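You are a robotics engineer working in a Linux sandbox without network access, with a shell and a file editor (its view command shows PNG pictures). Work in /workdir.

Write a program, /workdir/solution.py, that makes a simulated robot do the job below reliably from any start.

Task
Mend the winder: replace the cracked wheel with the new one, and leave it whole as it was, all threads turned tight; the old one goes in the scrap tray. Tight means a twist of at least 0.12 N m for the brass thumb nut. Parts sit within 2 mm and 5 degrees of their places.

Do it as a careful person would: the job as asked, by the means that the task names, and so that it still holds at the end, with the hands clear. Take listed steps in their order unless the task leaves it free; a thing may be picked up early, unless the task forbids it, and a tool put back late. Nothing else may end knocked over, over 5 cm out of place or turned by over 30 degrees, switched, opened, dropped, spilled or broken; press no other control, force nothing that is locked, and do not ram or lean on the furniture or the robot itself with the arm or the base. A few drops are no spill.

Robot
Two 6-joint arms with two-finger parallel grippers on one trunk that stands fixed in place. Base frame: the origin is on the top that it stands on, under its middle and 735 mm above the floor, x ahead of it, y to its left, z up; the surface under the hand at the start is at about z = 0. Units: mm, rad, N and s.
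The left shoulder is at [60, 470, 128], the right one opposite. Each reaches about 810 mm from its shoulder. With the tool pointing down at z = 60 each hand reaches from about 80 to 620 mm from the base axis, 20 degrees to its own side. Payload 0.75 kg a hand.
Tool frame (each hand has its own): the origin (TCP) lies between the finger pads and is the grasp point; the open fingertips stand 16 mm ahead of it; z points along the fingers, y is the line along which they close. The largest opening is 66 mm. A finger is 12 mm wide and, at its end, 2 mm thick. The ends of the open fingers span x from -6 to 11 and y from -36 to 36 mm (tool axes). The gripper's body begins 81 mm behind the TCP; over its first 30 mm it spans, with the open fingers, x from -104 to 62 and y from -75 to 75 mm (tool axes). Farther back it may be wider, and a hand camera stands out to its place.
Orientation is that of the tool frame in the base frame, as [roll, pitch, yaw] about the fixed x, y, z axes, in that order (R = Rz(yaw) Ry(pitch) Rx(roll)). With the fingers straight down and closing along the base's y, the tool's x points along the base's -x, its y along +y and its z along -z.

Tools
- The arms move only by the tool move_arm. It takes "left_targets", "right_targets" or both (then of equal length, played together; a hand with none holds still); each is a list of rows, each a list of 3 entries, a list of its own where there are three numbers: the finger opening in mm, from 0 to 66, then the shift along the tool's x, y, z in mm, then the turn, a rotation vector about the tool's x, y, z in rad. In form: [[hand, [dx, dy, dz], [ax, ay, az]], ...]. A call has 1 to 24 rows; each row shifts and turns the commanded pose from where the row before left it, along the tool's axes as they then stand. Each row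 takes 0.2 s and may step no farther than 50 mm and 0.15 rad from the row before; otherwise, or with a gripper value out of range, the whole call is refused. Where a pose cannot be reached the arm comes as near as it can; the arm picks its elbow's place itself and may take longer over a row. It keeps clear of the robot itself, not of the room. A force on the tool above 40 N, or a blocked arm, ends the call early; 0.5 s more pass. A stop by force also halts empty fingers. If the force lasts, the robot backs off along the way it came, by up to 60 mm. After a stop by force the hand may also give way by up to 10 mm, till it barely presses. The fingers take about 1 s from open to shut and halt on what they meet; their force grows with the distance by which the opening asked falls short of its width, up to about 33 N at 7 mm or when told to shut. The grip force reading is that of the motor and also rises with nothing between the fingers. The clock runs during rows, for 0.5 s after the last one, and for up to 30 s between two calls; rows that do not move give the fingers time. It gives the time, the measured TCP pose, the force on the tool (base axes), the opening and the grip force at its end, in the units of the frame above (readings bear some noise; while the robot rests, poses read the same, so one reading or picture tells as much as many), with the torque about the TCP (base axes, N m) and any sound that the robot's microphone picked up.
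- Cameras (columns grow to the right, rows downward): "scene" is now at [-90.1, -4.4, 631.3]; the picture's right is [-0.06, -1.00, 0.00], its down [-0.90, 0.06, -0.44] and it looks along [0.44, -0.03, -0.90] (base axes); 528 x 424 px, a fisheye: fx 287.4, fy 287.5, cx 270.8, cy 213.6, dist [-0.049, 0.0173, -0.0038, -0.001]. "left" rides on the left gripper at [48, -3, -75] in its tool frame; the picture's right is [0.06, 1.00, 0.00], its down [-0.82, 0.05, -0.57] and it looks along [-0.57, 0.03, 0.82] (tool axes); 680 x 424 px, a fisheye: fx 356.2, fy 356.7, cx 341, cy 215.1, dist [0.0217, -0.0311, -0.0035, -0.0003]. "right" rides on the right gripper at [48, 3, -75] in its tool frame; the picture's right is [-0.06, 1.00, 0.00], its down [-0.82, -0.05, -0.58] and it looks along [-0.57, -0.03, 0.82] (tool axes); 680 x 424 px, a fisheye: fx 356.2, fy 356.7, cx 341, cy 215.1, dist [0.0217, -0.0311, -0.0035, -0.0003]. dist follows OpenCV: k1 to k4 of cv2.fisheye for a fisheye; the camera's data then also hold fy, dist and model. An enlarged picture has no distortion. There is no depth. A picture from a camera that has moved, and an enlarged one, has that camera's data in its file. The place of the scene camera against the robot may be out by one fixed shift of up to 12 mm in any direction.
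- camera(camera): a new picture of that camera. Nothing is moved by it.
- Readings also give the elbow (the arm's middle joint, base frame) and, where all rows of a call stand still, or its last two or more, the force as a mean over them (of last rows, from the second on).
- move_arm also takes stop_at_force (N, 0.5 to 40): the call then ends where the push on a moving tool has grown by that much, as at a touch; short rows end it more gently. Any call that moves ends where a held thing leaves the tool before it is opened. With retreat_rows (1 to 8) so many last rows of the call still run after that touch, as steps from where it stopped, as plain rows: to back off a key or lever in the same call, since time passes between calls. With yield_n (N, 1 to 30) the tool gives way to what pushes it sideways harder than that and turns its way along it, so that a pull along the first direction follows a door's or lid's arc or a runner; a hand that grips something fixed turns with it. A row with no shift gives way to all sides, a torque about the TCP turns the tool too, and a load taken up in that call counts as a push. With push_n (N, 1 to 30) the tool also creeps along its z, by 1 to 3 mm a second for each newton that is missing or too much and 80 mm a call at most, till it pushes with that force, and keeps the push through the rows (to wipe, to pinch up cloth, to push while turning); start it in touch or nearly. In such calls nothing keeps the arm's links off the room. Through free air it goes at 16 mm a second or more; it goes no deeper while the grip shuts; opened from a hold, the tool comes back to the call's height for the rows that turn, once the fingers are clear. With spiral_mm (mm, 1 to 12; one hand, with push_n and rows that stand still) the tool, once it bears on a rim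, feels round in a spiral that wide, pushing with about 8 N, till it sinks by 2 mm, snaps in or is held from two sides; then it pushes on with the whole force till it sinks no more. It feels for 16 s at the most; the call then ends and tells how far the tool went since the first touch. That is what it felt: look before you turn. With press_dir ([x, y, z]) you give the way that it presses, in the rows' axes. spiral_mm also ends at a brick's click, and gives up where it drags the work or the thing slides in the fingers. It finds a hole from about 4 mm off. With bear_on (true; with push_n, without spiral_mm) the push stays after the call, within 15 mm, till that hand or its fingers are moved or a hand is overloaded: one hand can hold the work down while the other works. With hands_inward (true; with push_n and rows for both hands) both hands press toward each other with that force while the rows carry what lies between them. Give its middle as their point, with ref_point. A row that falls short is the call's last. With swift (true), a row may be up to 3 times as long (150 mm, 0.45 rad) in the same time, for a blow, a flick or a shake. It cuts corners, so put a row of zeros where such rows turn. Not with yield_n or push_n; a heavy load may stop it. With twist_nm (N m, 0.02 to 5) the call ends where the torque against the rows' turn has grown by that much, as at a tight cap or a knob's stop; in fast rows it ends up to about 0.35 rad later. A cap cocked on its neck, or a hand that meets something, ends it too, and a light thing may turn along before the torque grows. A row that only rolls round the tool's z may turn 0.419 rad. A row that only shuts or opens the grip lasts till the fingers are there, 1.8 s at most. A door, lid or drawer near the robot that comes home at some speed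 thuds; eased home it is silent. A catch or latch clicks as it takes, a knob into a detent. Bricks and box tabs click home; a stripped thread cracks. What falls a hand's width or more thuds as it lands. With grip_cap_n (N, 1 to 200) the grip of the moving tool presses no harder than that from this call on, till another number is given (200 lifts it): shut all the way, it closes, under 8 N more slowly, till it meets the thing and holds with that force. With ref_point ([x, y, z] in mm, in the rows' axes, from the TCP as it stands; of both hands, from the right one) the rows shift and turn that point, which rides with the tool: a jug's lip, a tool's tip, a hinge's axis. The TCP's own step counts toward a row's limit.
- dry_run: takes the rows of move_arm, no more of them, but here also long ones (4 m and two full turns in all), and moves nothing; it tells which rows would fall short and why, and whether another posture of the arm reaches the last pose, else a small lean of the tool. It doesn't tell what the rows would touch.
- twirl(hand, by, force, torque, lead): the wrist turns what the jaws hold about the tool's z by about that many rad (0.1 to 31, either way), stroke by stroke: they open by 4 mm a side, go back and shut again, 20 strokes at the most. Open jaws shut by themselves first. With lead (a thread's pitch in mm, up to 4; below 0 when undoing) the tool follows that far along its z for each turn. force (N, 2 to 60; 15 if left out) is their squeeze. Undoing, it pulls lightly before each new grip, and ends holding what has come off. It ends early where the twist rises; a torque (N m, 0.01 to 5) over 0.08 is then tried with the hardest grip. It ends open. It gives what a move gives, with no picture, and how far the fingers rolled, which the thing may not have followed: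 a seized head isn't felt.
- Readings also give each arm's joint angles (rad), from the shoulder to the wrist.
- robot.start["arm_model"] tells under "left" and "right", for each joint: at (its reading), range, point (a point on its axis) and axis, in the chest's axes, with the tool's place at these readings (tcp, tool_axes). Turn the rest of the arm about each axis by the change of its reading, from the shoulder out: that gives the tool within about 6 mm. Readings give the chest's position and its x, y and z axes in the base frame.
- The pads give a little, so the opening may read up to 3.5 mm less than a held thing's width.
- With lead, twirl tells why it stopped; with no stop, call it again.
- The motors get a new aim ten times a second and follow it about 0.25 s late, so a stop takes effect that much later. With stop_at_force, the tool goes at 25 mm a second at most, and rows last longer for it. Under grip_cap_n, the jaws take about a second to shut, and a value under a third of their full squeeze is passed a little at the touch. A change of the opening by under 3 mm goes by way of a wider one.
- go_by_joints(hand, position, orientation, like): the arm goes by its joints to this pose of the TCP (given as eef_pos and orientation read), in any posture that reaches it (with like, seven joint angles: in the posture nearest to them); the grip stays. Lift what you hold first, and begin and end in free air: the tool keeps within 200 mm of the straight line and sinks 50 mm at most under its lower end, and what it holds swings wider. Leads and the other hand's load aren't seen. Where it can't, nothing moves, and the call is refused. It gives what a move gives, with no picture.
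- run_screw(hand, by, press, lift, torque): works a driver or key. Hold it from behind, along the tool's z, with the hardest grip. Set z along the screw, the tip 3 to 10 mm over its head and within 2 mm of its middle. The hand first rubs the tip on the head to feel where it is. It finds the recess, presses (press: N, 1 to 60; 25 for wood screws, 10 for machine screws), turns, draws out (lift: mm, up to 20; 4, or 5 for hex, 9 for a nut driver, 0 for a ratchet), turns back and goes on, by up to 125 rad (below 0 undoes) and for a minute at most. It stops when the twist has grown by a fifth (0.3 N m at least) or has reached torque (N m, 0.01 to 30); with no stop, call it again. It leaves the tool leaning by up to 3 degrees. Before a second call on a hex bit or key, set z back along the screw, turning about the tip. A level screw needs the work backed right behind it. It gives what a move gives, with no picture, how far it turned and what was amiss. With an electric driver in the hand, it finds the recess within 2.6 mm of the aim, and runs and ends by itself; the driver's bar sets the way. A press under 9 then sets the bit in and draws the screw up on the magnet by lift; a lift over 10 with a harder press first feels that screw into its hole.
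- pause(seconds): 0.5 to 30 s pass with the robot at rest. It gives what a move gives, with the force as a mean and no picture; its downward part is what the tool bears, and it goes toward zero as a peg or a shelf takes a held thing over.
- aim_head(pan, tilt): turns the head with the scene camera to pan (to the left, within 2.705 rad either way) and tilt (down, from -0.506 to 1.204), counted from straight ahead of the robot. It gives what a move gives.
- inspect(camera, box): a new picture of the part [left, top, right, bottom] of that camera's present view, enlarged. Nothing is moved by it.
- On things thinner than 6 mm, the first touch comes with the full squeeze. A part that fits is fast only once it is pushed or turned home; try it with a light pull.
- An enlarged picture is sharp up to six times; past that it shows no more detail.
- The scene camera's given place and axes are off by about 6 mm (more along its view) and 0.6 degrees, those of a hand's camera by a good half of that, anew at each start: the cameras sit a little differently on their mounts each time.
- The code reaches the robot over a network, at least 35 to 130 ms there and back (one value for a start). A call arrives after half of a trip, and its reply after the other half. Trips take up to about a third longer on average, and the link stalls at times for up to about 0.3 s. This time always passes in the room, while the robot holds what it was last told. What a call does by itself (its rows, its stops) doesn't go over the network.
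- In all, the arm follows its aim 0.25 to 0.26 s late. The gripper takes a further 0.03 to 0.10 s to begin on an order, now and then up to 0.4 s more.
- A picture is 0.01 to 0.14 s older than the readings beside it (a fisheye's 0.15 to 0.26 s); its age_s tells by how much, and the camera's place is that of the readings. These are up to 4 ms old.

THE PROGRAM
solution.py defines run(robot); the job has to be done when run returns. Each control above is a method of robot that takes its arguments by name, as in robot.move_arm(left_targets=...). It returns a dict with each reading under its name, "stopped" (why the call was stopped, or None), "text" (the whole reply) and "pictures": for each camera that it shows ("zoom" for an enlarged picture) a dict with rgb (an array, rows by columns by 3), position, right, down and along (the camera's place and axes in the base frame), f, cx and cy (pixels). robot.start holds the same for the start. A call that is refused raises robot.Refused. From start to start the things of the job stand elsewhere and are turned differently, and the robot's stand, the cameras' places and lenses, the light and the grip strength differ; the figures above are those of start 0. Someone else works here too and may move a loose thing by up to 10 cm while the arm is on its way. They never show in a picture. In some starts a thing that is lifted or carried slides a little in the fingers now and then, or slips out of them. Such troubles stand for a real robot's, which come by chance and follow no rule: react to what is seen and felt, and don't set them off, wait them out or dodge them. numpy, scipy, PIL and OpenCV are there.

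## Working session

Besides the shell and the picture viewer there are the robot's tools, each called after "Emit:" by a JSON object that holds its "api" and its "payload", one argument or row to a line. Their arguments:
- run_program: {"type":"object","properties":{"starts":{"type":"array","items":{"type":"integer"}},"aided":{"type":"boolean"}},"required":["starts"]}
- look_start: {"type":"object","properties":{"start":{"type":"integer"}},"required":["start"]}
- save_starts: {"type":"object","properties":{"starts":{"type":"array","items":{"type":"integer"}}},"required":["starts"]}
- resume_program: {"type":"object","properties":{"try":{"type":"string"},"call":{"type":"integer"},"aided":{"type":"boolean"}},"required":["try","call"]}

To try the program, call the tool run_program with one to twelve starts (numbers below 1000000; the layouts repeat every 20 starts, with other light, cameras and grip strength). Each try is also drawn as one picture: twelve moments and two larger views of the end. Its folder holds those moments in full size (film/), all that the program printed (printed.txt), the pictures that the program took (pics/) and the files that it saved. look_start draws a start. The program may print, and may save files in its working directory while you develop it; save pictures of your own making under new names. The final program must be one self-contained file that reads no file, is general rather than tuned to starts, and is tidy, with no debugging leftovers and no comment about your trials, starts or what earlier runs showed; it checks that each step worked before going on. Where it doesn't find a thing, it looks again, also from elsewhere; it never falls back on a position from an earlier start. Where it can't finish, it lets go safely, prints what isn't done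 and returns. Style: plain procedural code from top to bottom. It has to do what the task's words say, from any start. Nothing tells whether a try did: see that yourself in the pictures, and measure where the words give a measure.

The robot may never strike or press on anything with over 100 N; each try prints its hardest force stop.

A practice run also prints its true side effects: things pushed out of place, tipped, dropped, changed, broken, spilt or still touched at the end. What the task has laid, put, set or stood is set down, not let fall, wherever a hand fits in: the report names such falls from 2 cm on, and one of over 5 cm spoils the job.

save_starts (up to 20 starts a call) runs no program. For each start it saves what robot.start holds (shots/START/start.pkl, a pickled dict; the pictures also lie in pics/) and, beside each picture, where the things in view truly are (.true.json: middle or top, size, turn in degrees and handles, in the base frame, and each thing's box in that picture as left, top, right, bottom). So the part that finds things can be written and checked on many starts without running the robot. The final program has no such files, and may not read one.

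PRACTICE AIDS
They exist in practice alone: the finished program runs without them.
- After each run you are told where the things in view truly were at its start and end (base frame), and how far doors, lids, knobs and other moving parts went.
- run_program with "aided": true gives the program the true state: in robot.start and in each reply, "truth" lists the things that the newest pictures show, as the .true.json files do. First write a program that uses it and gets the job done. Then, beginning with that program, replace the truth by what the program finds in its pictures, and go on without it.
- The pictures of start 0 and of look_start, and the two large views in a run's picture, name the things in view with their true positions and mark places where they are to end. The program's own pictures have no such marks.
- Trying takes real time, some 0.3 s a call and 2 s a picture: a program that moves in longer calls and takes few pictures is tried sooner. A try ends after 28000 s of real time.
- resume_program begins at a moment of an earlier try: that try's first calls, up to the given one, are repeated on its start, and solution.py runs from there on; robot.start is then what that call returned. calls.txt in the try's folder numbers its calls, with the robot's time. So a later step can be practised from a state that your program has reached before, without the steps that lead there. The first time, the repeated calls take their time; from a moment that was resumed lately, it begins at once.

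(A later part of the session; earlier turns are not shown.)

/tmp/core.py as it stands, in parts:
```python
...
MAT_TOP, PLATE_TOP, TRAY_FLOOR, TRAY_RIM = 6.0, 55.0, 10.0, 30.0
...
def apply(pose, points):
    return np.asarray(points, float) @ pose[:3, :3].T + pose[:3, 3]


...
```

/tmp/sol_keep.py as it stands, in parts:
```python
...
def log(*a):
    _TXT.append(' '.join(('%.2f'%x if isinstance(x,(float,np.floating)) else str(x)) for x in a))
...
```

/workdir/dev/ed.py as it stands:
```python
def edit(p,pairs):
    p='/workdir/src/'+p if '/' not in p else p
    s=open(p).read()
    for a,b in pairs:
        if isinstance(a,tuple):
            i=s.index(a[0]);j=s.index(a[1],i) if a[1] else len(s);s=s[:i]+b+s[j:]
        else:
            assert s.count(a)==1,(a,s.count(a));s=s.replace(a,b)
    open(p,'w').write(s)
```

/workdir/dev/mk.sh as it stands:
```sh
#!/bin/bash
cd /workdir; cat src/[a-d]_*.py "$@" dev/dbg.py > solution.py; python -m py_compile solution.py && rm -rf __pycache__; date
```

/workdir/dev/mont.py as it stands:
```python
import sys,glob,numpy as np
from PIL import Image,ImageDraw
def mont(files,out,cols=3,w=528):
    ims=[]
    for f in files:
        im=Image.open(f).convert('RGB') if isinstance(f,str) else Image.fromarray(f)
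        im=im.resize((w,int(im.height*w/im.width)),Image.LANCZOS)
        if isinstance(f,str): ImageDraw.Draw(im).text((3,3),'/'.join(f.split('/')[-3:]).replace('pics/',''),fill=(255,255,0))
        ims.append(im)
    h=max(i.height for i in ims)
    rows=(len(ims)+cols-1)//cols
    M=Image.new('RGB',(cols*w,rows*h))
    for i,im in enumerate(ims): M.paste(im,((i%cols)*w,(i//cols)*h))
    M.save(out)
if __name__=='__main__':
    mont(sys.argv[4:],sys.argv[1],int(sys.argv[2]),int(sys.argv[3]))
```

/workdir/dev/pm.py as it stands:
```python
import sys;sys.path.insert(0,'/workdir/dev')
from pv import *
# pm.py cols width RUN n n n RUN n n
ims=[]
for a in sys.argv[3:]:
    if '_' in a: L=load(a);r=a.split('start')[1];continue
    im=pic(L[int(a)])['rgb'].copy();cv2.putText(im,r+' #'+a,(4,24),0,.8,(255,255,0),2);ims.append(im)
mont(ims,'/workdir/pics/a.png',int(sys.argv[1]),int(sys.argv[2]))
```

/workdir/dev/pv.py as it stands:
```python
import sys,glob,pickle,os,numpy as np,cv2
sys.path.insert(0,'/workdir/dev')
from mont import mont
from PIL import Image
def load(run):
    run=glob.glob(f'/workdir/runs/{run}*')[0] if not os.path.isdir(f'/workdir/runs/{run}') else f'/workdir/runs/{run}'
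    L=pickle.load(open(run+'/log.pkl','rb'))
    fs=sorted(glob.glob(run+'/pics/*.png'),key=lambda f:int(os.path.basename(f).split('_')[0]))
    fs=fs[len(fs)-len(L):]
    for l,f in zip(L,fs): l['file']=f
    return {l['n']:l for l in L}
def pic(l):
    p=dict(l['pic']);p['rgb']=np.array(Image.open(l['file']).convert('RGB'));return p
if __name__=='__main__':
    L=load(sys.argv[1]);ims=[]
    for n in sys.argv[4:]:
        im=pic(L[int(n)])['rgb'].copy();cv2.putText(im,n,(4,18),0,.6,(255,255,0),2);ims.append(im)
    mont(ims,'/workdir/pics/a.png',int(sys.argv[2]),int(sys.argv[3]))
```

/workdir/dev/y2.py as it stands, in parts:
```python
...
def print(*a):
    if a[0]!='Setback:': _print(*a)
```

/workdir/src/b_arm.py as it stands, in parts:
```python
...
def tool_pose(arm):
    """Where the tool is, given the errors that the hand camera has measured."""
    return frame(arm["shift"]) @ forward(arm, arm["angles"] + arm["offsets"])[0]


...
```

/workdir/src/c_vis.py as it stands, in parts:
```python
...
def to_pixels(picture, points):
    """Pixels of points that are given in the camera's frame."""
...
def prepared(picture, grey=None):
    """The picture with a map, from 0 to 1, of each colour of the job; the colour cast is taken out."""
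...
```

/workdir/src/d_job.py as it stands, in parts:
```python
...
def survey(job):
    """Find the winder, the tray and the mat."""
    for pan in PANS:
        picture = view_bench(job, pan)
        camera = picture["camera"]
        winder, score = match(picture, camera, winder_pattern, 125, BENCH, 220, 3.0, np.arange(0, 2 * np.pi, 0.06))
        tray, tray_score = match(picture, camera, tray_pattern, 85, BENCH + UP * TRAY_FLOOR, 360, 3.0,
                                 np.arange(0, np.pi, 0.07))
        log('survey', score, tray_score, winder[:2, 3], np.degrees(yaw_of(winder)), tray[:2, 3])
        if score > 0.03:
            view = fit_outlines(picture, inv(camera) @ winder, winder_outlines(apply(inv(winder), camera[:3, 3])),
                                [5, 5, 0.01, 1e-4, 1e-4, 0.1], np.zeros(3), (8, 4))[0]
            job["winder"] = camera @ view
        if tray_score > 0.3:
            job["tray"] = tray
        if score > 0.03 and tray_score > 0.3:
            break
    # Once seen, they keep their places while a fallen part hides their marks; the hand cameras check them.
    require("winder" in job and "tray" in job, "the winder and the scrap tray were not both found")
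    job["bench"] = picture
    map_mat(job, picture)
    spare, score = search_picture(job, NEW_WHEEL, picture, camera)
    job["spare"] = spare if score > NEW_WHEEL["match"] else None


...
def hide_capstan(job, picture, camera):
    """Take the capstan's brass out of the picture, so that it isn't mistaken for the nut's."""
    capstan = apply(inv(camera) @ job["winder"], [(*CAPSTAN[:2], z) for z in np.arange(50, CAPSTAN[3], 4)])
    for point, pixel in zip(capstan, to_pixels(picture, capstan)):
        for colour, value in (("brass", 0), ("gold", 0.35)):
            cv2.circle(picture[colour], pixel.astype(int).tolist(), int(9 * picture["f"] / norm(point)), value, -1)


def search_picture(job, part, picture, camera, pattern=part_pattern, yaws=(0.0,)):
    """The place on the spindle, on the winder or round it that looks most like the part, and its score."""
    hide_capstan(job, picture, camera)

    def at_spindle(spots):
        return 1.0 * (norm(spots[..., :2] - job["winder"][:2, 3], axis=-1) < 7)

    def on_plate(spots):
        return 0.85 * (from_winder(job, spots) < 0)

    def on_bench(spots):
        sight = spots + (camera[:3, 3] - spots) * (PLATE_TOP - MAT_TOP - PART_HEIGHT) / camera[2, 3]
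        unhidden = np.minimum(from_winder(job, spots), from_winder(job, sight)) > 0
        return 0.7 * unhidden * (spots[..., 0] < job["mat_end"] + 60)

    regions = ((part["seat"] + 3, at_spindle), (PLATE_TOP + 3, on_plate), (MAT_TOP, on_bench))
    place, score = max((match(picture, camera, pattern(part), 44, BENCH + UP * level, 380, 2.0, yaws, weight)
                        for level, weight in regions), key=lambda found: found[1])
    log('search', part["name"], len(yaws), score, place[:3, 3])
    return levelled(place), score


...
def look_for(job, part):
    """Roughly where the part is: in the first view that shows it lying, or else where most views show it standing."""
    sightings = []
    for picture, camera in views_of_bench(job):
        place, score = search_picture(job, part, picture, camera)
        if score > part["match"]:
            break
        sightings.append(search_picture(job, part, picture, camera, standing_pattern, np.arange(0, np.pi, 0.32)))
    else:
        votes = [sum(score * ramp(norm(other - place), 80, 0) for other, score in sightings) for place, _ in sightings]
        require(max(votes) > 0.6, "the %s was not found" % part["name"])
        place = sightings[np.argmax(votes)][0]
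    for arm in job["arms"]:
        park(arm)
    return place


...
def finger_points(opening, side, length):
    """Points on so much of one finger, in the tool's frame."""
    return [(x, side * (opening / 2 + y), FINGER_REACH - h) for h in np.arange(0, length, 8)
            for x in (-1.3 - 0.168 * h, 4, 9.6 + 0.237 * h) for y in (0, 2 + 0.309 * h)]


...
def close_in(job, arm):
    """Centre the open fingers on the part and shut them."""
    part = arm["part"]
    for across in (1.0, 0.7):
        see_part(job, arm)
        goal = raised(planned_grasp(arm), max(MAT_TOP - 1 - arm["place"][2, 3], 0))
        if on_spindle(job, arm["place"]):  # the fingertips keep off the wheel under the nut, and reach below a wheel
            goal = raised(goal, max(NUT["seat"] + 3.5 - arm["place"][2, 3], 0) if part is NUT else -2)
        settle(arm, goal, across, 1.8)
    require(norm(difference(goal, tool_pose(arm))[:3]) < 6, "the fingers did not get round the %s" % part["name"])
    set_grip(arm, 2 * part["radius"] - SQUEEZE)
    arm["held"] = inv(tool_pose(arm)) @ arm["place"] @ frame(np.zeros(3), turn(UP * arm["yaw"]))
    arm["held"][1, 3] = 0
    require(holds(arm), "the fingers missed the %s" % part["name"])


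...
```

View /workdir/pics/a.png

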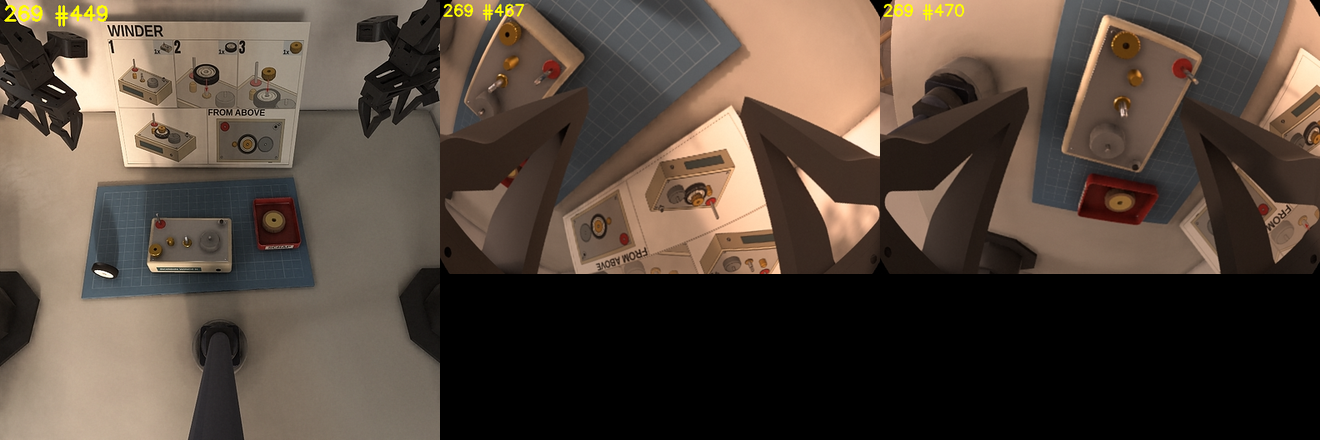

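```bash
cd /workdir && grep -n "^def " src/c_vis.py; awk '/^def prepared/,/^def take_picture/' src/c_vis.py | head -50; awk '/^def standing_pattern/,/^def [a-z_]*outl/' src/c_vis.py | head -24; awk '/^def fit_fallen/,0' src/c_vis.py | head -50
```

```text
3:def to_pixels(picture, points):
14:def to_rays(picture, pixels):
24:def on_level(picture, camera, pixels, height):
29:def sample(image, pixels):
33:def prepared(picture, grey=None):
74:def take_picture(robot, camera):
78:def enlarged(picture, point, half):
89:def winder_pattern(x, y):
99:def tray_pattern(x, y):
105:def part_pattern(part):
118:def standing_pattern(part):
127:def match(picture, camera, pattern, size, centre, reach, cell, yaws=(0.0,), weight=None):
151:def circle(radius, centre, count=40):
157:def find_edges(picture, view, outline, reach):
183:def fit_outlines(picture, guess, outlines, spread, pivot, reaches, grain=0.6):
211:def finger_outlines(opening):
225:def fit_mount(picture, mount, opening):
236:def winder_outlines(eye):
253:def fit_winder(picture, guess, doubt, wheel=None):
271:def face_outlines(face, level=0.0):
275:def shows_groove(picture, view):
283:def fit_part(picture, camera, part, guess, reach, spread):
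307:def surface_of(part, thickness):
318:def fit_fallen(picture, camera, part, spot, fingers):
def prepared(picture, grey=None):
    """The picture with a map, from 0 to 1, of each colour of the job; the colour cast is taken out."""
    picture = dict(picture)
    smooth = cv2.GaussianBlur(picture["rgb"].astype(np.float32), (0, 0), 0.8)
    logs = np.log(smooth + 3)
    a, b, light = logs[..., 0] - logs[..., 1], logs[..., 1] - logs[..., 2], logs.mean(2)
    if grey is None:
        chroma = np.dstack([a, b])[::3, ::3][(abs(light - 4.9) < 0.6)[::3, ::3]]
        grey = np.array([0.06, 0.10], np.float32)
        for radius in (0.2, 0.12, 0.08, 0.06):
            near = chroma[norm(chroma - grey, axis=1) < radius]
            if len(near) > 30:
                grey = np.median(near, axis=0)
    a, b = a - grey[0], b - grey[1]
    blue = ramp(-a - b, 0.15, 0.32)
    red = ramp(a - 0.6 * abs(b), 0.25, 0.5)
    yellow = ramp(b - a, 0.08, 0.25) * ramp(b, 0.2, 0.3)
    colourless, around = (1 - blue) * (1 - red) * (1 - yellow), np.ones((51, 51))
    bright, brightest_near = np.percentile(light, 80), cv2.dilate(light, around)
    axes = np.array([picture["right"], picture["down"], picture["along"]]).T
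    picture.update(
        focal=np.array([picture["f"], picture.get("fy", picture["f"])]),
        centre=np.array([picture["cx"], picture["cy"]]),
        camera=frame(picture["position"], turn(turn_vector(axes))),
        grey=grey, tones=np.sqrt(smooth), light=light, blue=blue, red=red, yellow=yellow,
        brass=ramp(b, 0.55, 0.8) * ramp(a, 0.75, 0.55),
        gold=ramp(b + 0.4 * ramp(smooth[..., 0], 150, 230), 0.5, 0.75) * ramp(a, 0.75, 0.55) * yellow,
        dim=ramp(bright - light, 0.3, 0.6) * (1 - blue) * (1 - red),
        brown=ramp(a, 0.08, 0.15) * ramp(b - a, 0.22, 0.08) * (1 - red),
        black=ramp(brightest_near - light, 0.6, 0.9) * colourless,
        dark=ramp(np.maximum(brightest_near, bright) - light, 0.5, 0.85) * colourless,
        white=ramp(brightest_near - light, 0.65, 0.4) * colourless,
        lighter=ramp(light - cv2.erode(light, around), 0.5, 0.8) * colourless,
        pale=ramp(light, 4.05, 4.35) * (1 - blue) * (1 - red) * ramp(b, 0.45, 0.3),
        ground=np.maximum(ramp(-a - b, 0.06, 0.18), red))
    picture["bench"] = np.maximum(blue, picture["pale"])
    for colour in ("black", "dark", "dim", "brass", "gold", "brown", "red", "bench"):
        picture["not " + colour] = 1 - picture[colour]
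    return picture


def take_picture(robot, camera):
def standing_pattern(part):
    def pattern(x, y):
        colour, radius = part["colour"], part["radius"]
        return [*((colour, 1.7 * radius, (abs(x / radius - end) < 0.3) & (abs(y) < 5)) for end in (-0.35, 0.35)),
                *(("not " + colour, radius, np.hypot(x - end, y) < 6) for end in (-radius - 12, radius + 12)),
                *(("not " + colour, 1.7 * radius, np.hypot(x, y - side) < 6) for side in (-18, 18))]
    return pattern


def match(picture, camera, pattern, size, centre, reach, cell, yaws=(0.0,), weight=None):
    """The pose within reach of centre, at its height, where the pattern fits best, and how well (0 to 1)."""
    def square(half):
        steps = np.arange(-round(half / cell), round(half / cell) + 1) * cell
        return np.stack(np.meshgrid(steps, steps, 0.0, indexing="ij"), -1)[:, :, 0]

    area, patch = centre + square(reach + size), square(size)
    views = [sample(picture[colour], to_pixels(picture, apply(inv(camera), area + UP * height)))
             for colour, height, _ in pattern(np.zeros(1), np.zeros(1))]
    places = area[len(patch) // 2:-(len(patch) // 2), len(patch) // 2:-(len(patch) // 2)]
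    best, pose = -1.0, None
    for yaw in yaws:
        x, y, _ = np.moveaxis(patch @ turn(UP * yaw), 2, 0)
        score = weight(places) if weight else 1.0
        for view, (_, _, region) in zip(views, pattern(x, y)):
def fit_fallen(picture, camera, part, spot, fingers):
    """The rough pose of a part that rests near the spot in any position, or None; the fingers are left out."""
    skin = picture[part["colour"]]
    merits = np.dstack([skin - 0.5, 0.7 * skin - 0.3 * picture["bench"] - 0.2 if part is NUT else 0.15 - skin])
    for finger in fingers:
        cv2.fillConvexPoly(merits, cv2.convexHull(to_pixels(picture, finger).astype(np.int32)), (-0.1, -0.1))
    merits = cv2.GaussianBlur(merits, (0, 0), 2)

    def poses(trials):
        x, y, lift, tilt, way = trials
        height = lift + part["radius"] * abs(np.sin(tilt)) + PART_HEIGHT / 2 * abs(np.cos(tilt))
        return spot + np.c_[x, y, height], Rotation.from_euler("yz", np.c_[tilt, way]).as_matrix()

    def misfit(trials, points, areas):
        centres, axes = poses(trials)
        rays = centres[:, None] + points @ axes.transpose(0, 2, 1) - camera[:3, 3]
        sizes = np.maximum(-(areas @ axes.transpose(0, 2, 1) * rays).sum(2), 0) / norm(rays, axis=2) ** 3
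        rim, hub = np.moveaxis(sample(merits, to_pixels(picture, rays @ camera[:3, :3])), 2, 0)
        return -(sizes * np.where(norm(points[:, :2], axis=1) < min(HUB_RADIUS, part["radius"] - 1), hub, rim)).sum(1)

    def search(tilts, favour, thickness=PART_HEIGHT):
        best = differential_evolution(misfit, [(-35, 35), (-35, 35), (-3, 25), tilts, (-2, 2)],
                                      surface_of(part, thickness), strategy="rand1bin", maxiter=150, popsize=40,
                                      seed=0, polish=False, vectorized=True, updating="deferred")
        (centre,), (axes,) = poses(best.x)
        return -favour * best.fun * (norm(centre - camera[:3, 3]) / part["radius"]) ** 2, frame(centre, axes)

    # The nut needs some favour, as it glares, and more when it stands, as its face then mirrors the dark mat.
    kinds = [((-STEEP, STEEP), 2.7), ((1.4, np.pi - 1.4), 3.0)] if part is NUT else [((-np.pi / 2, np.pi / 2), 1.0)]
    score, pose = max((search(*kind) for kind in kinds), key=lambda found: found[0])
    if part is NUT and tilt_of(pose) > STEEP:  # its knurled rim alone tells best which way it faces
        pose = search((1.55, np.pi - 1.55), 1.0, 8.0)[1]
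    log('fallen', score, np.degrees(tilt_of(pose)))
    return levelled(backed(pose, PART_HEIGHT / 2)) if score > 1.45 else None
```

```bash
cd /workdir && python - <<'EOF'
import sys
sys.path.insert(0,'dev')
from ed import edit
edit('d_job.py',[('''        if score > 0.03:
            view = fit_outlines''','''        elsewhere = "winder" in job and norm(winder - job["winder"]) > 30
        seen = score > (0.6 * job["winder score"] if elsewhere else 0.03)
        if seen:
            view = fit_outlines'''),
('''            job["winder"] = camera @ view
''','''            job["winder"], job["winder score"] = camera @ view, score
'''),
('''        if score > 0.03 and tray_score > 0.3:''','''        if seen and tray_score > 0.3:'''),
('''def search_picture(job, part, picture, camera, pattern=part_pattern, yaws=(0.0,)):
    """The place on the spindle, on the winder or round it that looks most like the part, and its score."""
    hide_capstan(job, picture, camera)
''','''def hide_fingers(job, picture, camera):
    """Take the dark fingers out of the picture, so that they aren't mistaken for a wheel on its rim."""
    for arm, side in product(job["arms"], (1, -1)):
        finger = apply(inv(camera) @ tool_pose(arm), finger_points(arm["width"], side, 65))
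        outline = cv2.convexHull(to_pixels(picture, finger).astype(np.int32))
        cv2.fillConvexPoly(picture["dark"], outline, 0)
        cv2.polylines(picture["dark"], [outline], True, 0, 50)


def search_picture(job, part, picture, camera, pattern=part_pattern, yaws=(0.0,)):
    """The place on the spindle, on the winder or round it that looks most like the part, and its score."""
    hide_capstan(job, picture, camera)
'''),
('''            break
        sightings.append(''','''            break
        hide_fingers(job, picture, camera)
        sightings.append('''),
('max(MAT_TOP - 1 - arm["place"][2, 3], 0)','max(MAT_TOP - 4 - arm["place"][2, 3], 0)')])
EOF
sed -n 3,13p src/c_vis.py; cat dev/rs.py; grep -h -B12 "^fallen" runs/03[45]*/log.txt | awk '/^search new wheel|^search cracked|^search thumb/{p=$2} /^fallen/{print p, $2}' | sort -k1,1 -k2,2n | awk '{a[$1]=a[$1]" "$2} END{for(k in a) print k, substr(a[k],1,200)}'
```

```text
def to_pixels(picture, points):
    """Pixels of points that are given in the camera's frame."""
    radius = np.maximum(np.hypot(points[..., 0], points[..., 1]), 1e-9)
    if "dist" in picture:
        angle = np.arctan2(radius, points[..., 2])
        scale = angle * np.polyval([*picture["dist"][::-1], 1], np.minimum(angle, 1.35) ** 2) / radius
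    else:
        scale = 1 / np.maximum(points[..., 2], 1e-3)
    return points[..., :2] * scale[..., None] * picture["focal"] + picture["centre"]


# rs.py RUN CALL STEP [STEP...] : dev build that resumes from a checkpoint
import sys,base64,os,pickle
s=base64.b64encode(open(f'/workdir/runs/{sys.argv[1]}/state{sys.argv[2]}.pkl','rb').read()).decode()
open('/tmp/resume.py','w').write(f'''
import pickle,base64
def run(robot):
    job=pickle.loads(base64.b64decode("{s}"));job["robot"]=robot;_N[0]=job["n"]
    for arm in job["arms"]: arm["robot"]=robot;note_reading(arm,robot.start)
    for step in ({",".join(sys.argv[3:])},):
        ok=attempt(job,step);print(step.__name__,ok)
        if not ok: break
''')
os.system('/workdir/dev/mk.sh /tmp/resume.py')
7.50  
new  -0.24 0.00 0.53 1.05 1.07 1.99 2.00 2.00 2.03 2.04 2.13 2.16 2.19 2.22 2.22 2.30 2.40 2.42 2.42 2.43 2.43 2.43 2.45 2.46 2.49 2.58 2.62 2.65 2.69 2.81 2.93 2.94 2.98 3.01 3.04 3.05 3.08 3.11 3.12 3.1
7.55  
thumb  -2.79 -2.70 -2.70 -2.54 -2.45 0.71 1.46 1.90 2.01 2.24 2.28 2.65 2.85 2.94 3.00 3.14 3.15 3.37 3.72 3.80 4.55 4.62 4.69 4.79 4.97 5.03 5.11 5.18 5.31 5.46 5.53 5.56 6.12 6.14 6.18 6.20 6.35 6.49 6.51
cracked  -1.64 1.06 1.85 1.93 1.93 1.96 2.06 2.12 2.13 2.14 2.15 2.16 2.17 2.20 2.22 2.25 2.33 2.37 2.51 2.58 2.70 2.71 2.82 2.98 3.17 3.22 3.24 3.29 3.40 3.47 3.49 3.51 3.52 3.53 3.53 3.56 3.59 3.62 3.70 3.7
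```

```bash
cd /workdir && python dev/rs.py 035_start269 442 fit_new_wheel
```

```text
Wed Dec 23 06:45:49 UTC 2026
```

Emit:
{"api": "resume_program", "payload": {
  "try": "035_start269",
  "call": 442,
  "aided": true
}}

```text
start 269: the program ran to its end; ended at 1365 s after 460 calls; force stops 0; side effects: none; picture: runs/036_start269/film.png
truly, at the start (base frame, mm): bench winder middle [211.0, 60.0, 51.0], turned -90.0 degrees; new wheel middle [334.0, -22.0, 13.0], turned -105.0 degrees; brass thumb nut middle [203.0, 65.0, 81.0], turned -90.0 degrees; cracked wheel middle [203.0, 65.0, 66.0], turned -90.0 degrees; scrap top [268.0, -125.0, 10.0], turned -87.0 degrees; scrap tray middle [268.0, -125.0, 18.0], turned -87.0 degrees; winder leaflet middle [538.0, 26.0, 133.0], turned -91.0 degrees; winder project board middle [255.0, 49.0, 3.0], turned -87.0 degrees
truly, at the end (base frame, mm): bench winder middle [210.0, 60.0, 51.0], turned -91.0 degrees; new wheel middle [153.0, 234.0, 32.0], turned -100.0 degrees; brass thumb nut middle [182.0, 126.0, 62.0], turned -75.0 degrees; cracked wheel middle [274.0, -122.0, 17.0], turned -101.0 degrees; scrap top [269.0, -126.0, 10.0], turned -87.0 degrees; winder project board middle [255.0, 49.0, 3.0], turned -87.0 degrees; winder leaflet middle [538.0, 26.0, 133.0], turned -91.0 degrees; scrap tray middle [269.0, -126.0, 18.0], turned -87.0 degrees
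Setback: the fingers missed the new wheel
Setback: the new wheel is not where it was expected
Setback: the fingers missed the new wheel
Setback: the new wheel is not where it was expected
Setback: the fingers missed the new wheel
Setback: the new wheel is not where it was expected
Setback: the new wheel is not where it was expected
Setback: the new wheel is not where it was expected
Setback: the new wheel is not where it was expected
fit_new_wheel False
```

```bash
cd /workdir && python dev/rs.py 035_start249 358 scrap_old_wheel
```

```text
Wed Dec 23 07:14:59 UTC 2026
```

Emit:
{"api": "resume_program", "payload": {
  "try": "035_start249",
  "call": 358,
  "aided": true
}}

```text
start 249: the program ran to its end; ended at 472 s after 7 calls; force stops 0; side effects: none; picture: runs/037_start249/film.png
truly, at the start (base frame, mm): bench winder middle [211.0, 60.0, 51.0], turned -90.0 degrees; new wheel middle [334.0, -22.0, 13.0], turned -105.0 degrees; brass thumb nut middle [203.0, 65.0, 81.0], turned -90.0 degrees; cracked wheel middle [203.0, 65.0, 66.0], turned -90.0 degrees; scrap top [268.0, -125.0, 10.0], turned -87.0 degrees; scrap tray middle [268.0, -125.0, 18.0], turned -87.0 degrees; winder project board middle [255.0, 50.0, 3.0], turned -87.0 degrees; winder leaflet middle [538.0, 26.0, 133.0], turned -91.0 degrees
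truly, at the end (base frame, mm): bench winder middle [210.0, 60.0, 51.0], turned -90.0 degrees; new wheel middle [334.0, -22.0, 13.0], turned -105.0 degrees; brass thumb nut middle [183.0, 125.0, 62.0], turned 156.0 degrees; cracked wheel middle [234.0, 3.0, 78.0], turned -87.0 degrees; scrap top [268.0, -125.0, 10.0], turned -87.0 degrees; scrap tray middle [268.0, -125.0, 18.0], turned -87.0 degrees; winder project board middle [255.0, 50.0, 3.0], turned -87.0 degrees; winder leaflet middle [538.0, 26.0, 133.0], turned -91.0 degrees
CRASH KeyError: 'winder score'
```

```bash
cd /workdir && python dev/rs.py 035_start268 697 put_nut_on
```

```text
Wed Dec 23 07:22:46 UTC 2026
```

Emit:
{"api": "resume_program", "payload": {
  "try": "035_start268",
  "call": 697,
  "aided": true
}}

```text
start 268: the program ran to its end; ended at 1545 s after 406 calls; force stops 0; side effects: none; picture: runs/038_start268/film.png
truly, at the start (base frame, mm): bench winder middle [211.0, 18.0, 51.0], turned -97.0 degrees; new wheel middle [336.0, -24.0, 13.0], turned 28.0 degrees; brass thumb nut middle [204.0, 24.0, 81.0], turned -97.0 degrees; cracked wheel middle [204.0, 24.0, 66.0], turned -97.0 degrees; scrap top [246.0, -133.0, 10.0], turned -95.0 degrees; scrap tray middle [246.0, -133.0, 18.0], turned -95.0 degrees; winder project board middle [256.0, 42.0, 3.0], turned -95.0 degrees; winder leaflet middle [534.0, 19.0, 133.0], turned -90.0 degrees
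truly, at the end (base frame, mm): bench winder middle [205.0, 26.0, 51.0], turned -102.0 degrees; new wheel middle [199.0, 33.0, 66.0], turned 176.0 degrees; brass thumb nut middle [199.0, 33.0, 81.0], turned -39.0 degrees; cracked wheel middle [245.0, -131.0, 17.0], turned 64.0 degrees; scrap top [246.0, -133.0, 10.0], turned -95.0 degrees; winder project board middle [256.0, 42.0, 3.0], turned -95.0 degrees; scrap tray middle [246.0, -133.0, 18.0], turned -95.0 degrees; winder leaflet middle [534.0, 19.0, 133.0], turned -90.0 degrees
Setback: stopped in row 14 (left hand): the held thing left the tool; the commanded pose is now the measured one
Setback: stopped in row 11 (left hand): the held thing left the tool; the commanded pose is now the measured one
NOTE 843 heard thud
Setback: stopped in row 14 (left hand): the held thing left the tool; the commanded pose is now the measured one
Setback: stopped in row 1 (left hand): the held thing left the tool; the commanded pose is now the measured one
Setback: stopped in row 17 (left hand): the held thing left the tool; the commanded pose is now the measured one
put_nut_on True
```

```bash
cd /workdir && grep "search new wheel 10\|SETBACK\|fallen\|^lay\|^plan\|^hover" runs/036_start269/log.txt | cut -c1-80 | head -36 | sed 's/search new wheel 10//' | paste - - - - ; python dev/pm.py 3 440 036_start269 $(grep -B1 "^fallen" runs/036_start269/log.txt | grep cam | head -6 | sed 's/.*#\([0-9]*\) .*/\1/'); grep -n "^held\|SETBACK\|^lay\|^turning" runs/038_start268/log.txt | cut -c1-130 | head -24
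```

```text
 0.58 [360. 200.   6.]	 0.59 [156. 234.   6.]	 0.58 [356. 200.   6.]	 0.56 [198.  70.  58.]
 0.40 [454. 116.   6.]	 0.38 [214. 136.  58.]	 0.49 [262. -66.   6.]	 0.32 [204.   64.   62.7]
 0.38 [162. 194.   6.]	 0.36 [222. -56.   6.]	 0.53 [152. 224.   6.]	plan 0.46 left 0.00 107.19
hover [0.01 0.15]	fallen 2.43 84.34	see fallen False [-179.35  -41.78   57.52] 84.34 84.34	fallen 2.46 76.39
fallen 2.43 75.83	see fallen False [-188.96  -21.74   57.77] 75.83 75.83	lay 52.00 -1.00 -0.89 [339.94 200.06  39.11]	SETBACK the fingers missed the new wheel
 0.59 [360. 198.   6.]	 0.58 [360. 204.   6.]	 0.59 [356. 202.   6.]	 0.49 [204.   72.   62.7]
 0.40 [422. 144.   6.]	 0.39 [458. 134.   6.]	 0.49 [262. -66.   6.]	 0.37 [454. -66.   6.]
 0.44 [166. 190.   6.]	 0.34 [ 448. -194.    6.]	 0.52 [152. 214.   6.]	plan 0.47 left 0.00 118.06
hover [0. 0.]	fallen 0.94 65.14	SETBACK the new wheel is not where it was expected	 0.59 [360. 198.   6.]
31:turning 0.44 0.00 left [213.1  179.98  18.81] 0.13 69
59:held [0.81 0.76 0.77] [-5.21  0.12 21.32] [32.56  0.89] at [ -59.05 -140.15    8.55]
62:SETBACK stopped in row 14 (left hand): the held thing left the tool; the commanded pose is now the measured one
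96:lay 26.00 -0.94 -0.92 [183.35 234.08  26.2 ]
102:SETBACK stopped in row 11 (left hand): the held thing left the tool; the commanded pose is now the measured one
134:turning 0.08 0.00 left [186.32 222.76  18.81] 203.55 70
159:held [0.85 0.74 0.82] [-5.59  0.33 21.54] [31.45  0.75] at [-109.36 -119.01    8.85]
169:held [0.05 0.43 0.86] [-4.74  0.28 23.22] [27.3  -0.03] at [-193.37  -39.48   58.79]
173:held [0.06 0.44 0.87] [-4.89  0.38 23.27] [27.3  -0.23] at [-193.74  -41.01   43.96]
193:lay 13.00 -1.00 -0.09 [358.31 191.89  28.66]
200:SETBACK stopped in row 14 (left hand): the held thing left the tool; the commanded pose is now the measured one
226:turning 0.01 0.00 left [186.32 222.76  18.81] 203.55 59
250:held [0.84 0.68 0.85] [-4.01  0.17 18.51] [31.7   0.68] at [-227.48   59.08   14.33]
253:SETBACK stopped in row 1 (left hand): the held thing left the tool; the commanded pose is now the measured one
281:turning 0.09 0.00 left [186.32 222.76  18.81] 203.55 60
307:held [0.87 0.78 0.83] [-3.88  0.24 17.84] [32.01  0.39] at [-231.39   59.77   17.31]
316:held [0.1  0.64 0.85] [-4.05  0.19 17.88] [32.32  0.53] at [-192.72  -39.72   60.79]
320:held [0.08 0.63 0.85] [-3.96  0.33 18.02] [32.37  0.46] at [-193.79  -40.66   44.61]
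340:lay 13.00 -1.00 -0.09 [175.21 193.24  28.66]
348:SETBACK stopped in row 17 (left hand): the held thing left the tool; the commanded pose is now the measured one
388:held [0.93 0.97 0.42] [ 0.63  0.23 18.74] [0.13 0.12] at [-184.21  -32.43   15.03]
395:held [0.92 0.95 0.42] [ 0.73  0.17 18.93] [0.31 0.05] at [-1.03  0.32 99.89]
401:held [0.93 0.9  0.41] [ 0.78  0.33 18.82] [0.35 0.01] at [ 0.59 -0.31 93.47]
408:held [0.92 0.97 0.42] [ 0.89  0.27 18.71] [-0.13  0.02] at [-1.04 -0.61 90.19]
```

View /workdir/pics/a.png

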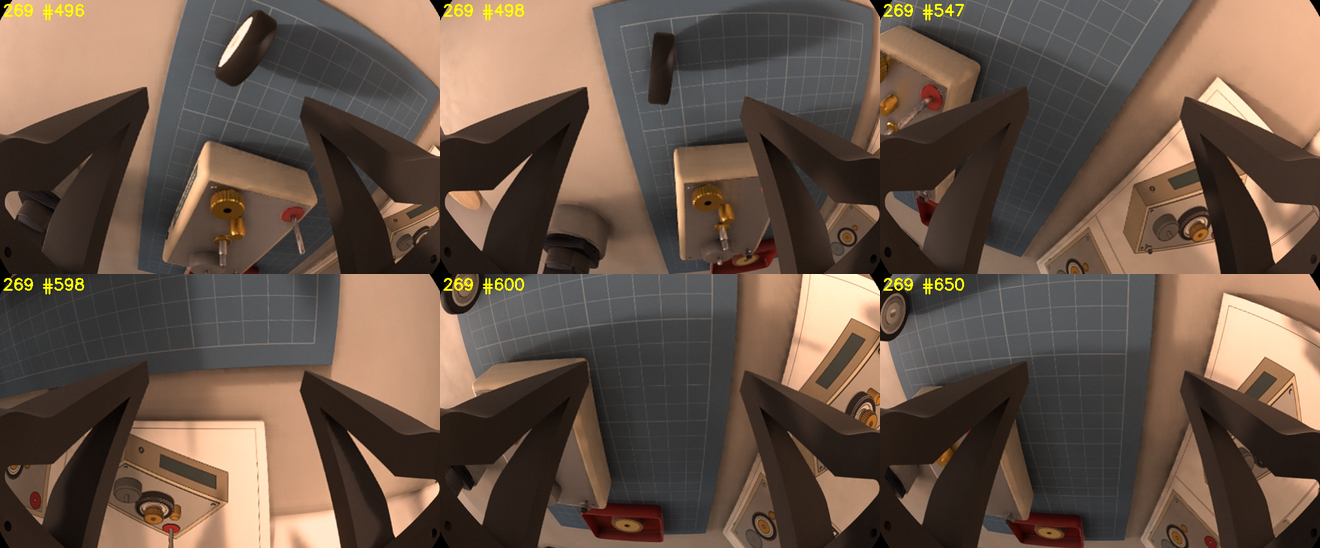

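```bash
cd /workdir && python - <<'EOF'
import sys
sys.path.insert(0,'dev')
from ed import edit
s=open('src/d_job.py').read()
i=s.index('def hide_fingers');j=s.index('def search_picture')
s=s[:i]+s[j:];s=s.replace('        hide_fingers(job, picture, camera)\n','')
open('src/d_job.py','w').write(s)
EOF
cat > dev/t1.py <<'EOF'
exec(open('/workdir/dev/off.py').read())
L=load('036_start269');ims=[]
n0=min(n for n in L if L[n]['zoom'] and L[n]['cam']=='scene')
for n,pts in ((n0,[]),(496,[(405,70),(470,110),(560,60),(100,100),(150,200)]),(498,[(340,100),(430,70),(420,170),(100,100),(150,200)])):
    p=prepared(pic(L[n]),prepared(pic(L[n-1]))['grey'] if L[n]['zoom'] else None)
    print(n,p['grey'],[p['rgb'][y-2:y+3,x-2:x+3].mean((0,1)).round() for x,y in pts])
    ims+= [np.uint8(255*np.dstack([p['dark'],p['black'],p['blue']]))]
mont(ims,'/workdir/pics/a.png',3,380)
EOF
python dev/t1.py; sed -n 74,87p src/c_vis.py; sed -n 105,117p src/c_vis.py; ls dev/stand*; sed -n 1,30p dev/standtest2.py
```

```text
449 [0.1  0.11] []
496 [-0.02 -0.02] [array([66., 53., 46.]), array([57., 56., 56.]), array([86., 86., 88.]), array([215., 168., 138.]), array([40., 30., 25.])]
498 [-0.02 -0.02] [array([37., 28., 23.]), array([54., 54., 54.]), array([80., 82., 84.]), array([225., 178., 147.]), array([37., 27., 22.])]
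def take_picture(robot, camera):
    return dict(prepared(robot.camera(camera=camera)["pictures"][camera]), robot=robot, source=camera)


def enlarged(picture, point, half):
    """A new picture of half so many pixels round this point of the camera's frame, and its camera in that frame."""
    middle = np.clip(to_pixels(picture, point), half, np.subtract(picture["rgb"].shape[1::-1], half)).astype(int)
    reply = picture["robot"].inspect(camera=picture["source"], box=np.r_[middle - half, middle + half].tolist())
    zoom = prepared(reply["pictures"]["zoom"], picture["grey"])
    return zoom, inv(picture["camera"]) @ zoom["camera"]


# ---------------------------------------------------------------- finding things by their colours
# A pattern lists, for places x, y in a thing's frame, a colour, a height and the region there that should show it.
def part_pattern(part):
    def pattern(x, y):
        radius = np.hypot(x, y)
        if part is NUT:
            return [("brass", 9, (6 < radius) & (radius < 13)), ("not brass", 9, (13 < radius) & (radius < 21))]
        hub, tyre = (12 < radius) & (radius < 18), (20 < radius) & (radius < 25)
        if part is OLD_WHEEL:
            return [("yellow", PART_HEIGHT, hub), ("brown", PART_HEIGHT, tyre)]
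        return [("white", PART_HEIGHT, hub), ("not black", 7, (31 < radius) & (radius < 36)),
                *(("black", PART_HEIGHT, tyre & (way > 0.7 * radius)) for way in (x, y, -x, -y))]
    return pattern


dev/standset.py
dev/standtest.py
dev/standtest2.py
import sys;sys.path.insert(0,'/workdir/dev')
from off import *
S=[s for s in pickle.load(open('/tmp/stand.pkl','rb')) if abs(s['tilt']-90)<10]
def obl(s):
    v=s['c']-s['cam'][:3,3];return np.degrees(np.arcsin(abs(v@turn(UP*s['facing'])[:,0])/norm(v)))
S=sorted([s for s in S if obl(s)>17],key=obl)
print(np.round([obl(s) for s in S]).astype(int))
src=open('/tmp/core.py').read()
P=[]
for s in S:
    p=prepared(pic(s['l']));hide_capstan({'winder':np.eye(4)},p,s['cam']);P.append({k:p[k] for k in('gold','bench','focal','centre','dist','f')})
for lo,th,lift in eval(sys.argv[1]):
    t=src.replace("[((-STEEP, STEEP), 2.7), ((1.4, np.pi - 1.4), 3.0)]",f"[(({lo}, np.pi - {lo}), 3.0)]").replace("maxiter=150, popsize=40","maxiter=100, popsize=25").replace("(-3, 25)",str(lift))
    i=t.index('def surface_of');j=t.index('def fit_fallen');t=t[:i]+t[i:j].replace('PART_HEIGHT',str(th))+t[j:]
    G={'log':lambda *a:None};exec(t,G);E=[];D=[]
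    for s,p in zip(S,P):
        c=s['c'];pl=G['fit_fallen'](p,s['cam'],G['NUT'],np.r_[c[:2]+[6,-5],PLATE_TOP if c[2]>55 else MAT_TOP],s['fingers'])
        E.append(np.degrees(abs(wrapped(2*(np.arctan2(pl[1,2],pl[0,2])-s['facing']))/2)));D.append(norm((apply(pl,UP*7)-c)[:2]))
    print(lo,th,lift,'\n',np.round(E).astype(int),'\n',np.round(D).astype(int),flush=True)
```

View /workdir/pics/a.png

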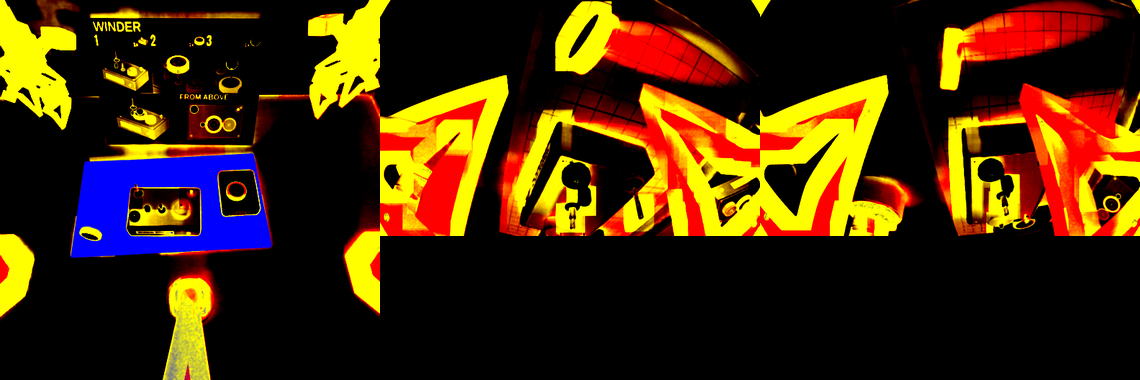

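```bash
cd /workdir && cat > dev/t2.py <<'EOF'
exec(open('/workdir/dev/off.py').read())
from multiprocessing import Pool
def greys(rgb):
    smooth = cv2.GaussianBlur(rgb.astype(np.float32), (0, 0), 0.8)[::3,::3]
    logs = np.log(smooth + 3)
    a, b, light = logs[..., 0] - logs[..., 1], logs[..., 1] - logs[..., 2], logs.mean(2)
    C=np.dstack([a,b]);out=[]
    darkc=np.median(C[(light>2.7)&(light<np.percentile(light[light>2.7],12))],axis=0)
    for g,sel in ((np.array([.06,.1]),abs(light-4.9)<.6),(darkc,abs(light-4.9)<.6),((darkc+[.06,.1])/2,abs(light-4.9)<.6),(np.maximum(darkc,[.06,.1]),abs(light-4.9)<.6)):
        ch=C[sel]
        for r in (.2,.12,.08,.06):
            near=ch[norm(ch-g,axis=1)<r]
            if len(near)>30:g=np.median(near,axis=0)
        out.append(g)
    return np.array(out+[darkc])
def one(r):
    try: L=load(r)
    except Exception: return []
    o=[]
    for cam in('scene','left','right'):
        N=[n for n in L if L[n]['cam']==cam and not L[n]['zoom']]
        N=N[::max(1,len(N)//(40 if cam!='scene' else 6))]
        try:
            if len(N)>3:o.append((r,cam,N,np.array([greys(pic(L[n])['rgb']) for n in N])))
        except Exception: pass
    return o
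R=sorted(os.path.basename(d) for d in glob.glob('/workdir/runs/0[123]*'))
with Pool(4) as p: O=sum(p.map(one,R),[])
pickle.dump(O,open('/tmp/greys.pkl','wb'))
print(len(O),len({o[0].split('start')[1] for o in O}))
for sc in(True,False):
    D=np.concatenate([norm(G-np.median(G[:,2],axis=0),axis=2) for r,c,N,G in O if (c=='scene')==sc])
    print(sc,len(D),'>.08',(D>.08).sum(0),'>.15',(D>.15).sum(0),'>.25',(D>.25).sum(0))
EOF
nproc; time python dev/t2.py
```

```text
2
338 93
True 814 >.08 [0 0 0 0 0] >.15 [0 0 0 0 0] >.25 [0 0 0 0 0]
False 8810 >.08 [ 97  90  61  91 374] >.15 [ 87  78  48  78 102] >.25 [82 76 48 76 77]
real	3m24.659s
user	5m59.251s
sys	0m38.649s
```

```bash
cd /workdir && python - <<'EOF'
import pickle,numpy as np
from numpy.linalg import norm
np.set_printoptions(precision=2,suppress=True,linewidth=200)
O=pickle.load(open('/tmp/greys.pkl','rb'))
for r,c,N,G in O:
    D=norm(G-np.median(G[:,4],axis=0),axis=2)
    if (D[:,:4]>.15).any(): print(r,c,len(N),(D>.15).sum(0),np.median(G,axis=0).ravel(),[N[i] for i in np.nonzero(D[:,1]>.15)[0]])
M=np.array([np.median(G,axis=0) for r,c,N,G in O if c!='scene'])
print(np.percentile(M[:,1],[0,5,50,95,100],axis=0).T,np.percentile(M[:,4]-M[:,1],[0,5,50,95,100],axis=0).T)
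A=np.concatenate([G for r,c,N,G in O]);
for k in (1,3): d=norm(A[:,0]-A[:,k],axis=1);print(k,[(t,int((d>t).sum())) for t in(.01,.02,.04,.08,.15)])
EOF
```

```text
012_start3 right 11 [0 2 2 2 2] [0.06 0.09 0.06 0.09 0.06 0.09 0.06 0.09 0.08 0.1 ] [125, 127]
012_start5 right 34 [0 2 2 2 2] [0.14 0.14 0.14 0.14 0.14 0.14 0.14 0.14 0.19 0.18] [126, 128]
013_start0 left 69 [0 2 2 2 2] [0.08 0.14 0.08 0.14 0.08 0.14 0.08 0.14 0.11 0.17] [141, 143]
013_start10 right 51 [0 2 2 2 2] [0.11 0.08 0.11 0.08 0.11 0.08 0.11 0.08 0.14 0.09] [137, 139]
013_start14 right 70 [0 2 2 2 2] [0.04 0.1  0.04 0.1  0.04 0.1  0.04 0.1  0.06 0.11] [126, 128]
013_start19 right 34 [0 2 0 2 2] [0.07 0.09 0.07 0.09 0.07 0.09 0.07 0.09 0.09 0.1 ] [141, 143]
013_start5 right 34 [0 2 2 2 2] [0.14 0.14 0.14 0.14 0.14 0.14 0.14 0.14 0.19 0.18] [146, 148]
015_start2 right 10 [1 0 0 0 0] [0.16 0.19 0.16 0.19 0.16 0.19 0.16 0.19 0.21 0.22] []
020_start115 right 9 [7 7 7 7 2] [0.09 0.09 0.1  0.1  0.1  0.09 0.1  0.1  0.25 0.13] [211, 214, 222, 224, 226, 239, 256]
021_start121 right 49 [0 1 0 1 1] [0.07 0.07 0.07 0.07 0.07 0.07 0.07 0.07 0.09 0.07] [461]
021_start126 right 65 [0 3 3 3 3] [0.04 0.09 0.04 0.1  0.04 0.09 0.04 0.1  0.06 0.1 ] [243, 245, 249]
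021_start127 right 20 [0 3 1 3 3] [0.12 0.13 0.12 0.13 0.12 0.13 0.12 0.13 0.19 0.18] [384, 394, 399]
021_start131 right 29 [0 4 2 4 4] [0.1  0.14 0.1  0.14 0.1  0.14 0.1  0.14 0.16 0.18] [219, 221, 225, 228]
021_start135 right 12 [0 1 1 1 1] [0.06 0.08 0.06 0.08 0.06 0.08 0.06 0.08 0.11 0.09] [290]
023_start147 left 40 [0 1 1 1 1] [0.04 0.03 0.04 0.03 0.04 0.03 0.04 0.03 0.06 0.01] [161]
023_start151 left 71 [37  0  0  0  0] [0.08 0.18 0.23 0.22 0.23 0.22 0.23 0.22 0.27 0.26] []
025_start1022 right 11 [0 1 0 1 1] [0.13 0.16 0.13 0.16 0.13 0.16 0.13 0.16 0.18 0.19] [182]
026_start1022 right 11 [0 1 0 1 1] [0.13 0.16 0.13 0.16 0.13 0.16 0.13 0.16 0.18 0.19] [194]
026_start131 left 78 [0 1 1 1 1] [0.06 0.11 0.06 0.11 0.06 0.1  0.06 0.11 0.09 0.12] [175]
026_start214 left 18 [4 0 0 0 0] [0.21 0.23 0.21 0.23 0.21 0.23 0.21 0.23 0.26 0.28] []
027_start224 right 45 [0 2 1 2 2] [0.06 0.11 0.06 0.11 0.06 0.11 0.06 0.11 0.1  0.14] [275, 281]
027_start226 right 75 [0 4 3 4 4] [0.1  0.12 0.1  0.12 0.1  0.12 0.1  0.12 0.12 0.13] [667, 670, 681, 698]
027_start231 right 14 [0 2 2 2 2] [0.05 0.08 0.06 0.08 0.06 0.08 0.06 0.08 0.1  0.11] [374, 380]
027_start233 right 18 [0 1 0 1 1] [0.09 0.15 0.09 0.16 0.09 0.15 0.09 0.16 0.13 0.19] [276]
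027_start235 left 43 [0 2 1 2 2] [0.09 0.13 0.09 0.13 0.09 0.14 0.09 0.13 0.13 0.15] [267, 274]
027_start239 right 52 [0 2 1 2 2] [0.07 0.1  0.07 0.1  0.07 0.1  0.07 0.1  0.1  0.1 ] [292, 295]
033_start220 left 22 [0 1 1 1 1] [0.07 0.09 0.07 0.09 0.07 0.09 0.07 0.09 0.09 0.1 ] [324]
034_start241 right 77 [0 2 0 2 2] [0.08 0.11 0.08 0.11 0.08 0.11 0.08 0.11 0.11 0.12] [553, 556]
034_start243 left 44 [1 0 0 0 0] [0.15 0.18 0.15 0.18 0.15 0.18 0.15 0.18 0.2  0.21] []
034_start243 right 59 [0 3 1 3 3] [0.09 0.13 0.09 0.13 0.09 0.13 0.09 0.13 0.12 0.15] [294, 298, 301]
034_start245 right 34 [0 1 0 1 1] [0.11 0.13 0.11 0.13 0.11 0.13 0.11 0.13 0.16 0.15] [344]
034_start249 right 46 [0 5 5 5 5] [0.03 0.06 0.03 0.06 0.03 0.06 0.03 0.06 0.04 0.06] [225, 229, 232, 236, 262]
034_start250 right 43 [0 1 1 1 1] [0.08 0.1  0.08 0.1  0.08 0.1  0.08 0.1  0.11 0.11] [260]
034_start252 right 41 [0 1 1 1 1] [0.03 0.09 0.03 0.09 0.03 0.09 0.03 0.09 0.05 0.1 ] [502]
034_start254 right 49 [0 1 0 1 3] [0.07 0.11 0.07 0.11 0.07 0.11 0.07 0.11 0.1  0.12] [420]
034_start256 right 30 [0 1 1 1 1] [0.03 0.12 0.03 0.12 0.03 0.12 0.03 0.12 0.05 0.14] [347]
034_start258 right 46 [0 2 2 2 2] [0.06 0.06 0.06 0.06 0.06 0.06 0.06 0.06 0.08 0.05] [329, 333]
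035_start243 left 41 [1 0 0 0 0] [0.15 0.18 0.15 0.18 0.15 0.18 0.15 0.18 0.2  0.2 ] []
035_start243 right 24 [0 2 2 2 3] [0.09 0.13 0.09 0.13 0.09 0.13 0.09 0.13 0.14 0.16] [286, 288]
035_start252 right 53 [0 1 1 1 1] [0.03 0.09 0.03 0.09 0.03 0.09 0.03 0.09 0.05 0.1 ] [330]
035_start261 right 54 [0 1 0 1 1] [0.05 0.06 0.05 0.06 0.05 0.06 0.05 0.06 0.09 0.08] [476]
035_start268 right 46 [0 3 2 3 4] [0.08 0.11 0.08 0.11 0.08 0.11 0.08 0.11 0.11 0.11] [393, 396, 410]
035_start269 left 54 [20  0  0  0  0] [0.22 0.17 0.24 0.2  0.24 0.2  0.24 0.2  0.31 0.23] []
035_start269 right 64 [0 5 1 5 8] [0.09 0.12 0.09 0.12 0.09 0.13 0.09 0.12 0.13 0.14] [305, 311, 325, 327, 333]
036_start269 left 64 [23  0  0  0  0] [0.22 0.17 0.25 0.22 0.25 0.22 0.25 0.22 0.32 0.24] []
[[-0.05  0.02  0.07  0.14  0.25]
 [ 0.02  0.05  0.1   0.17  0.23]] [[-0.01  0.    0.03  0.05  0.15]
 [-0.03 -0.02  0.01  0.04  0.05]]
1 [(0.01, 178), (0.02, 176), (0.04, 172), (0.08, 169), (0.15, 165)]
3 [(0.01, 177), (0.02, 175), (0.04, 171), (0.08, 168), (0.15, 165)]
```

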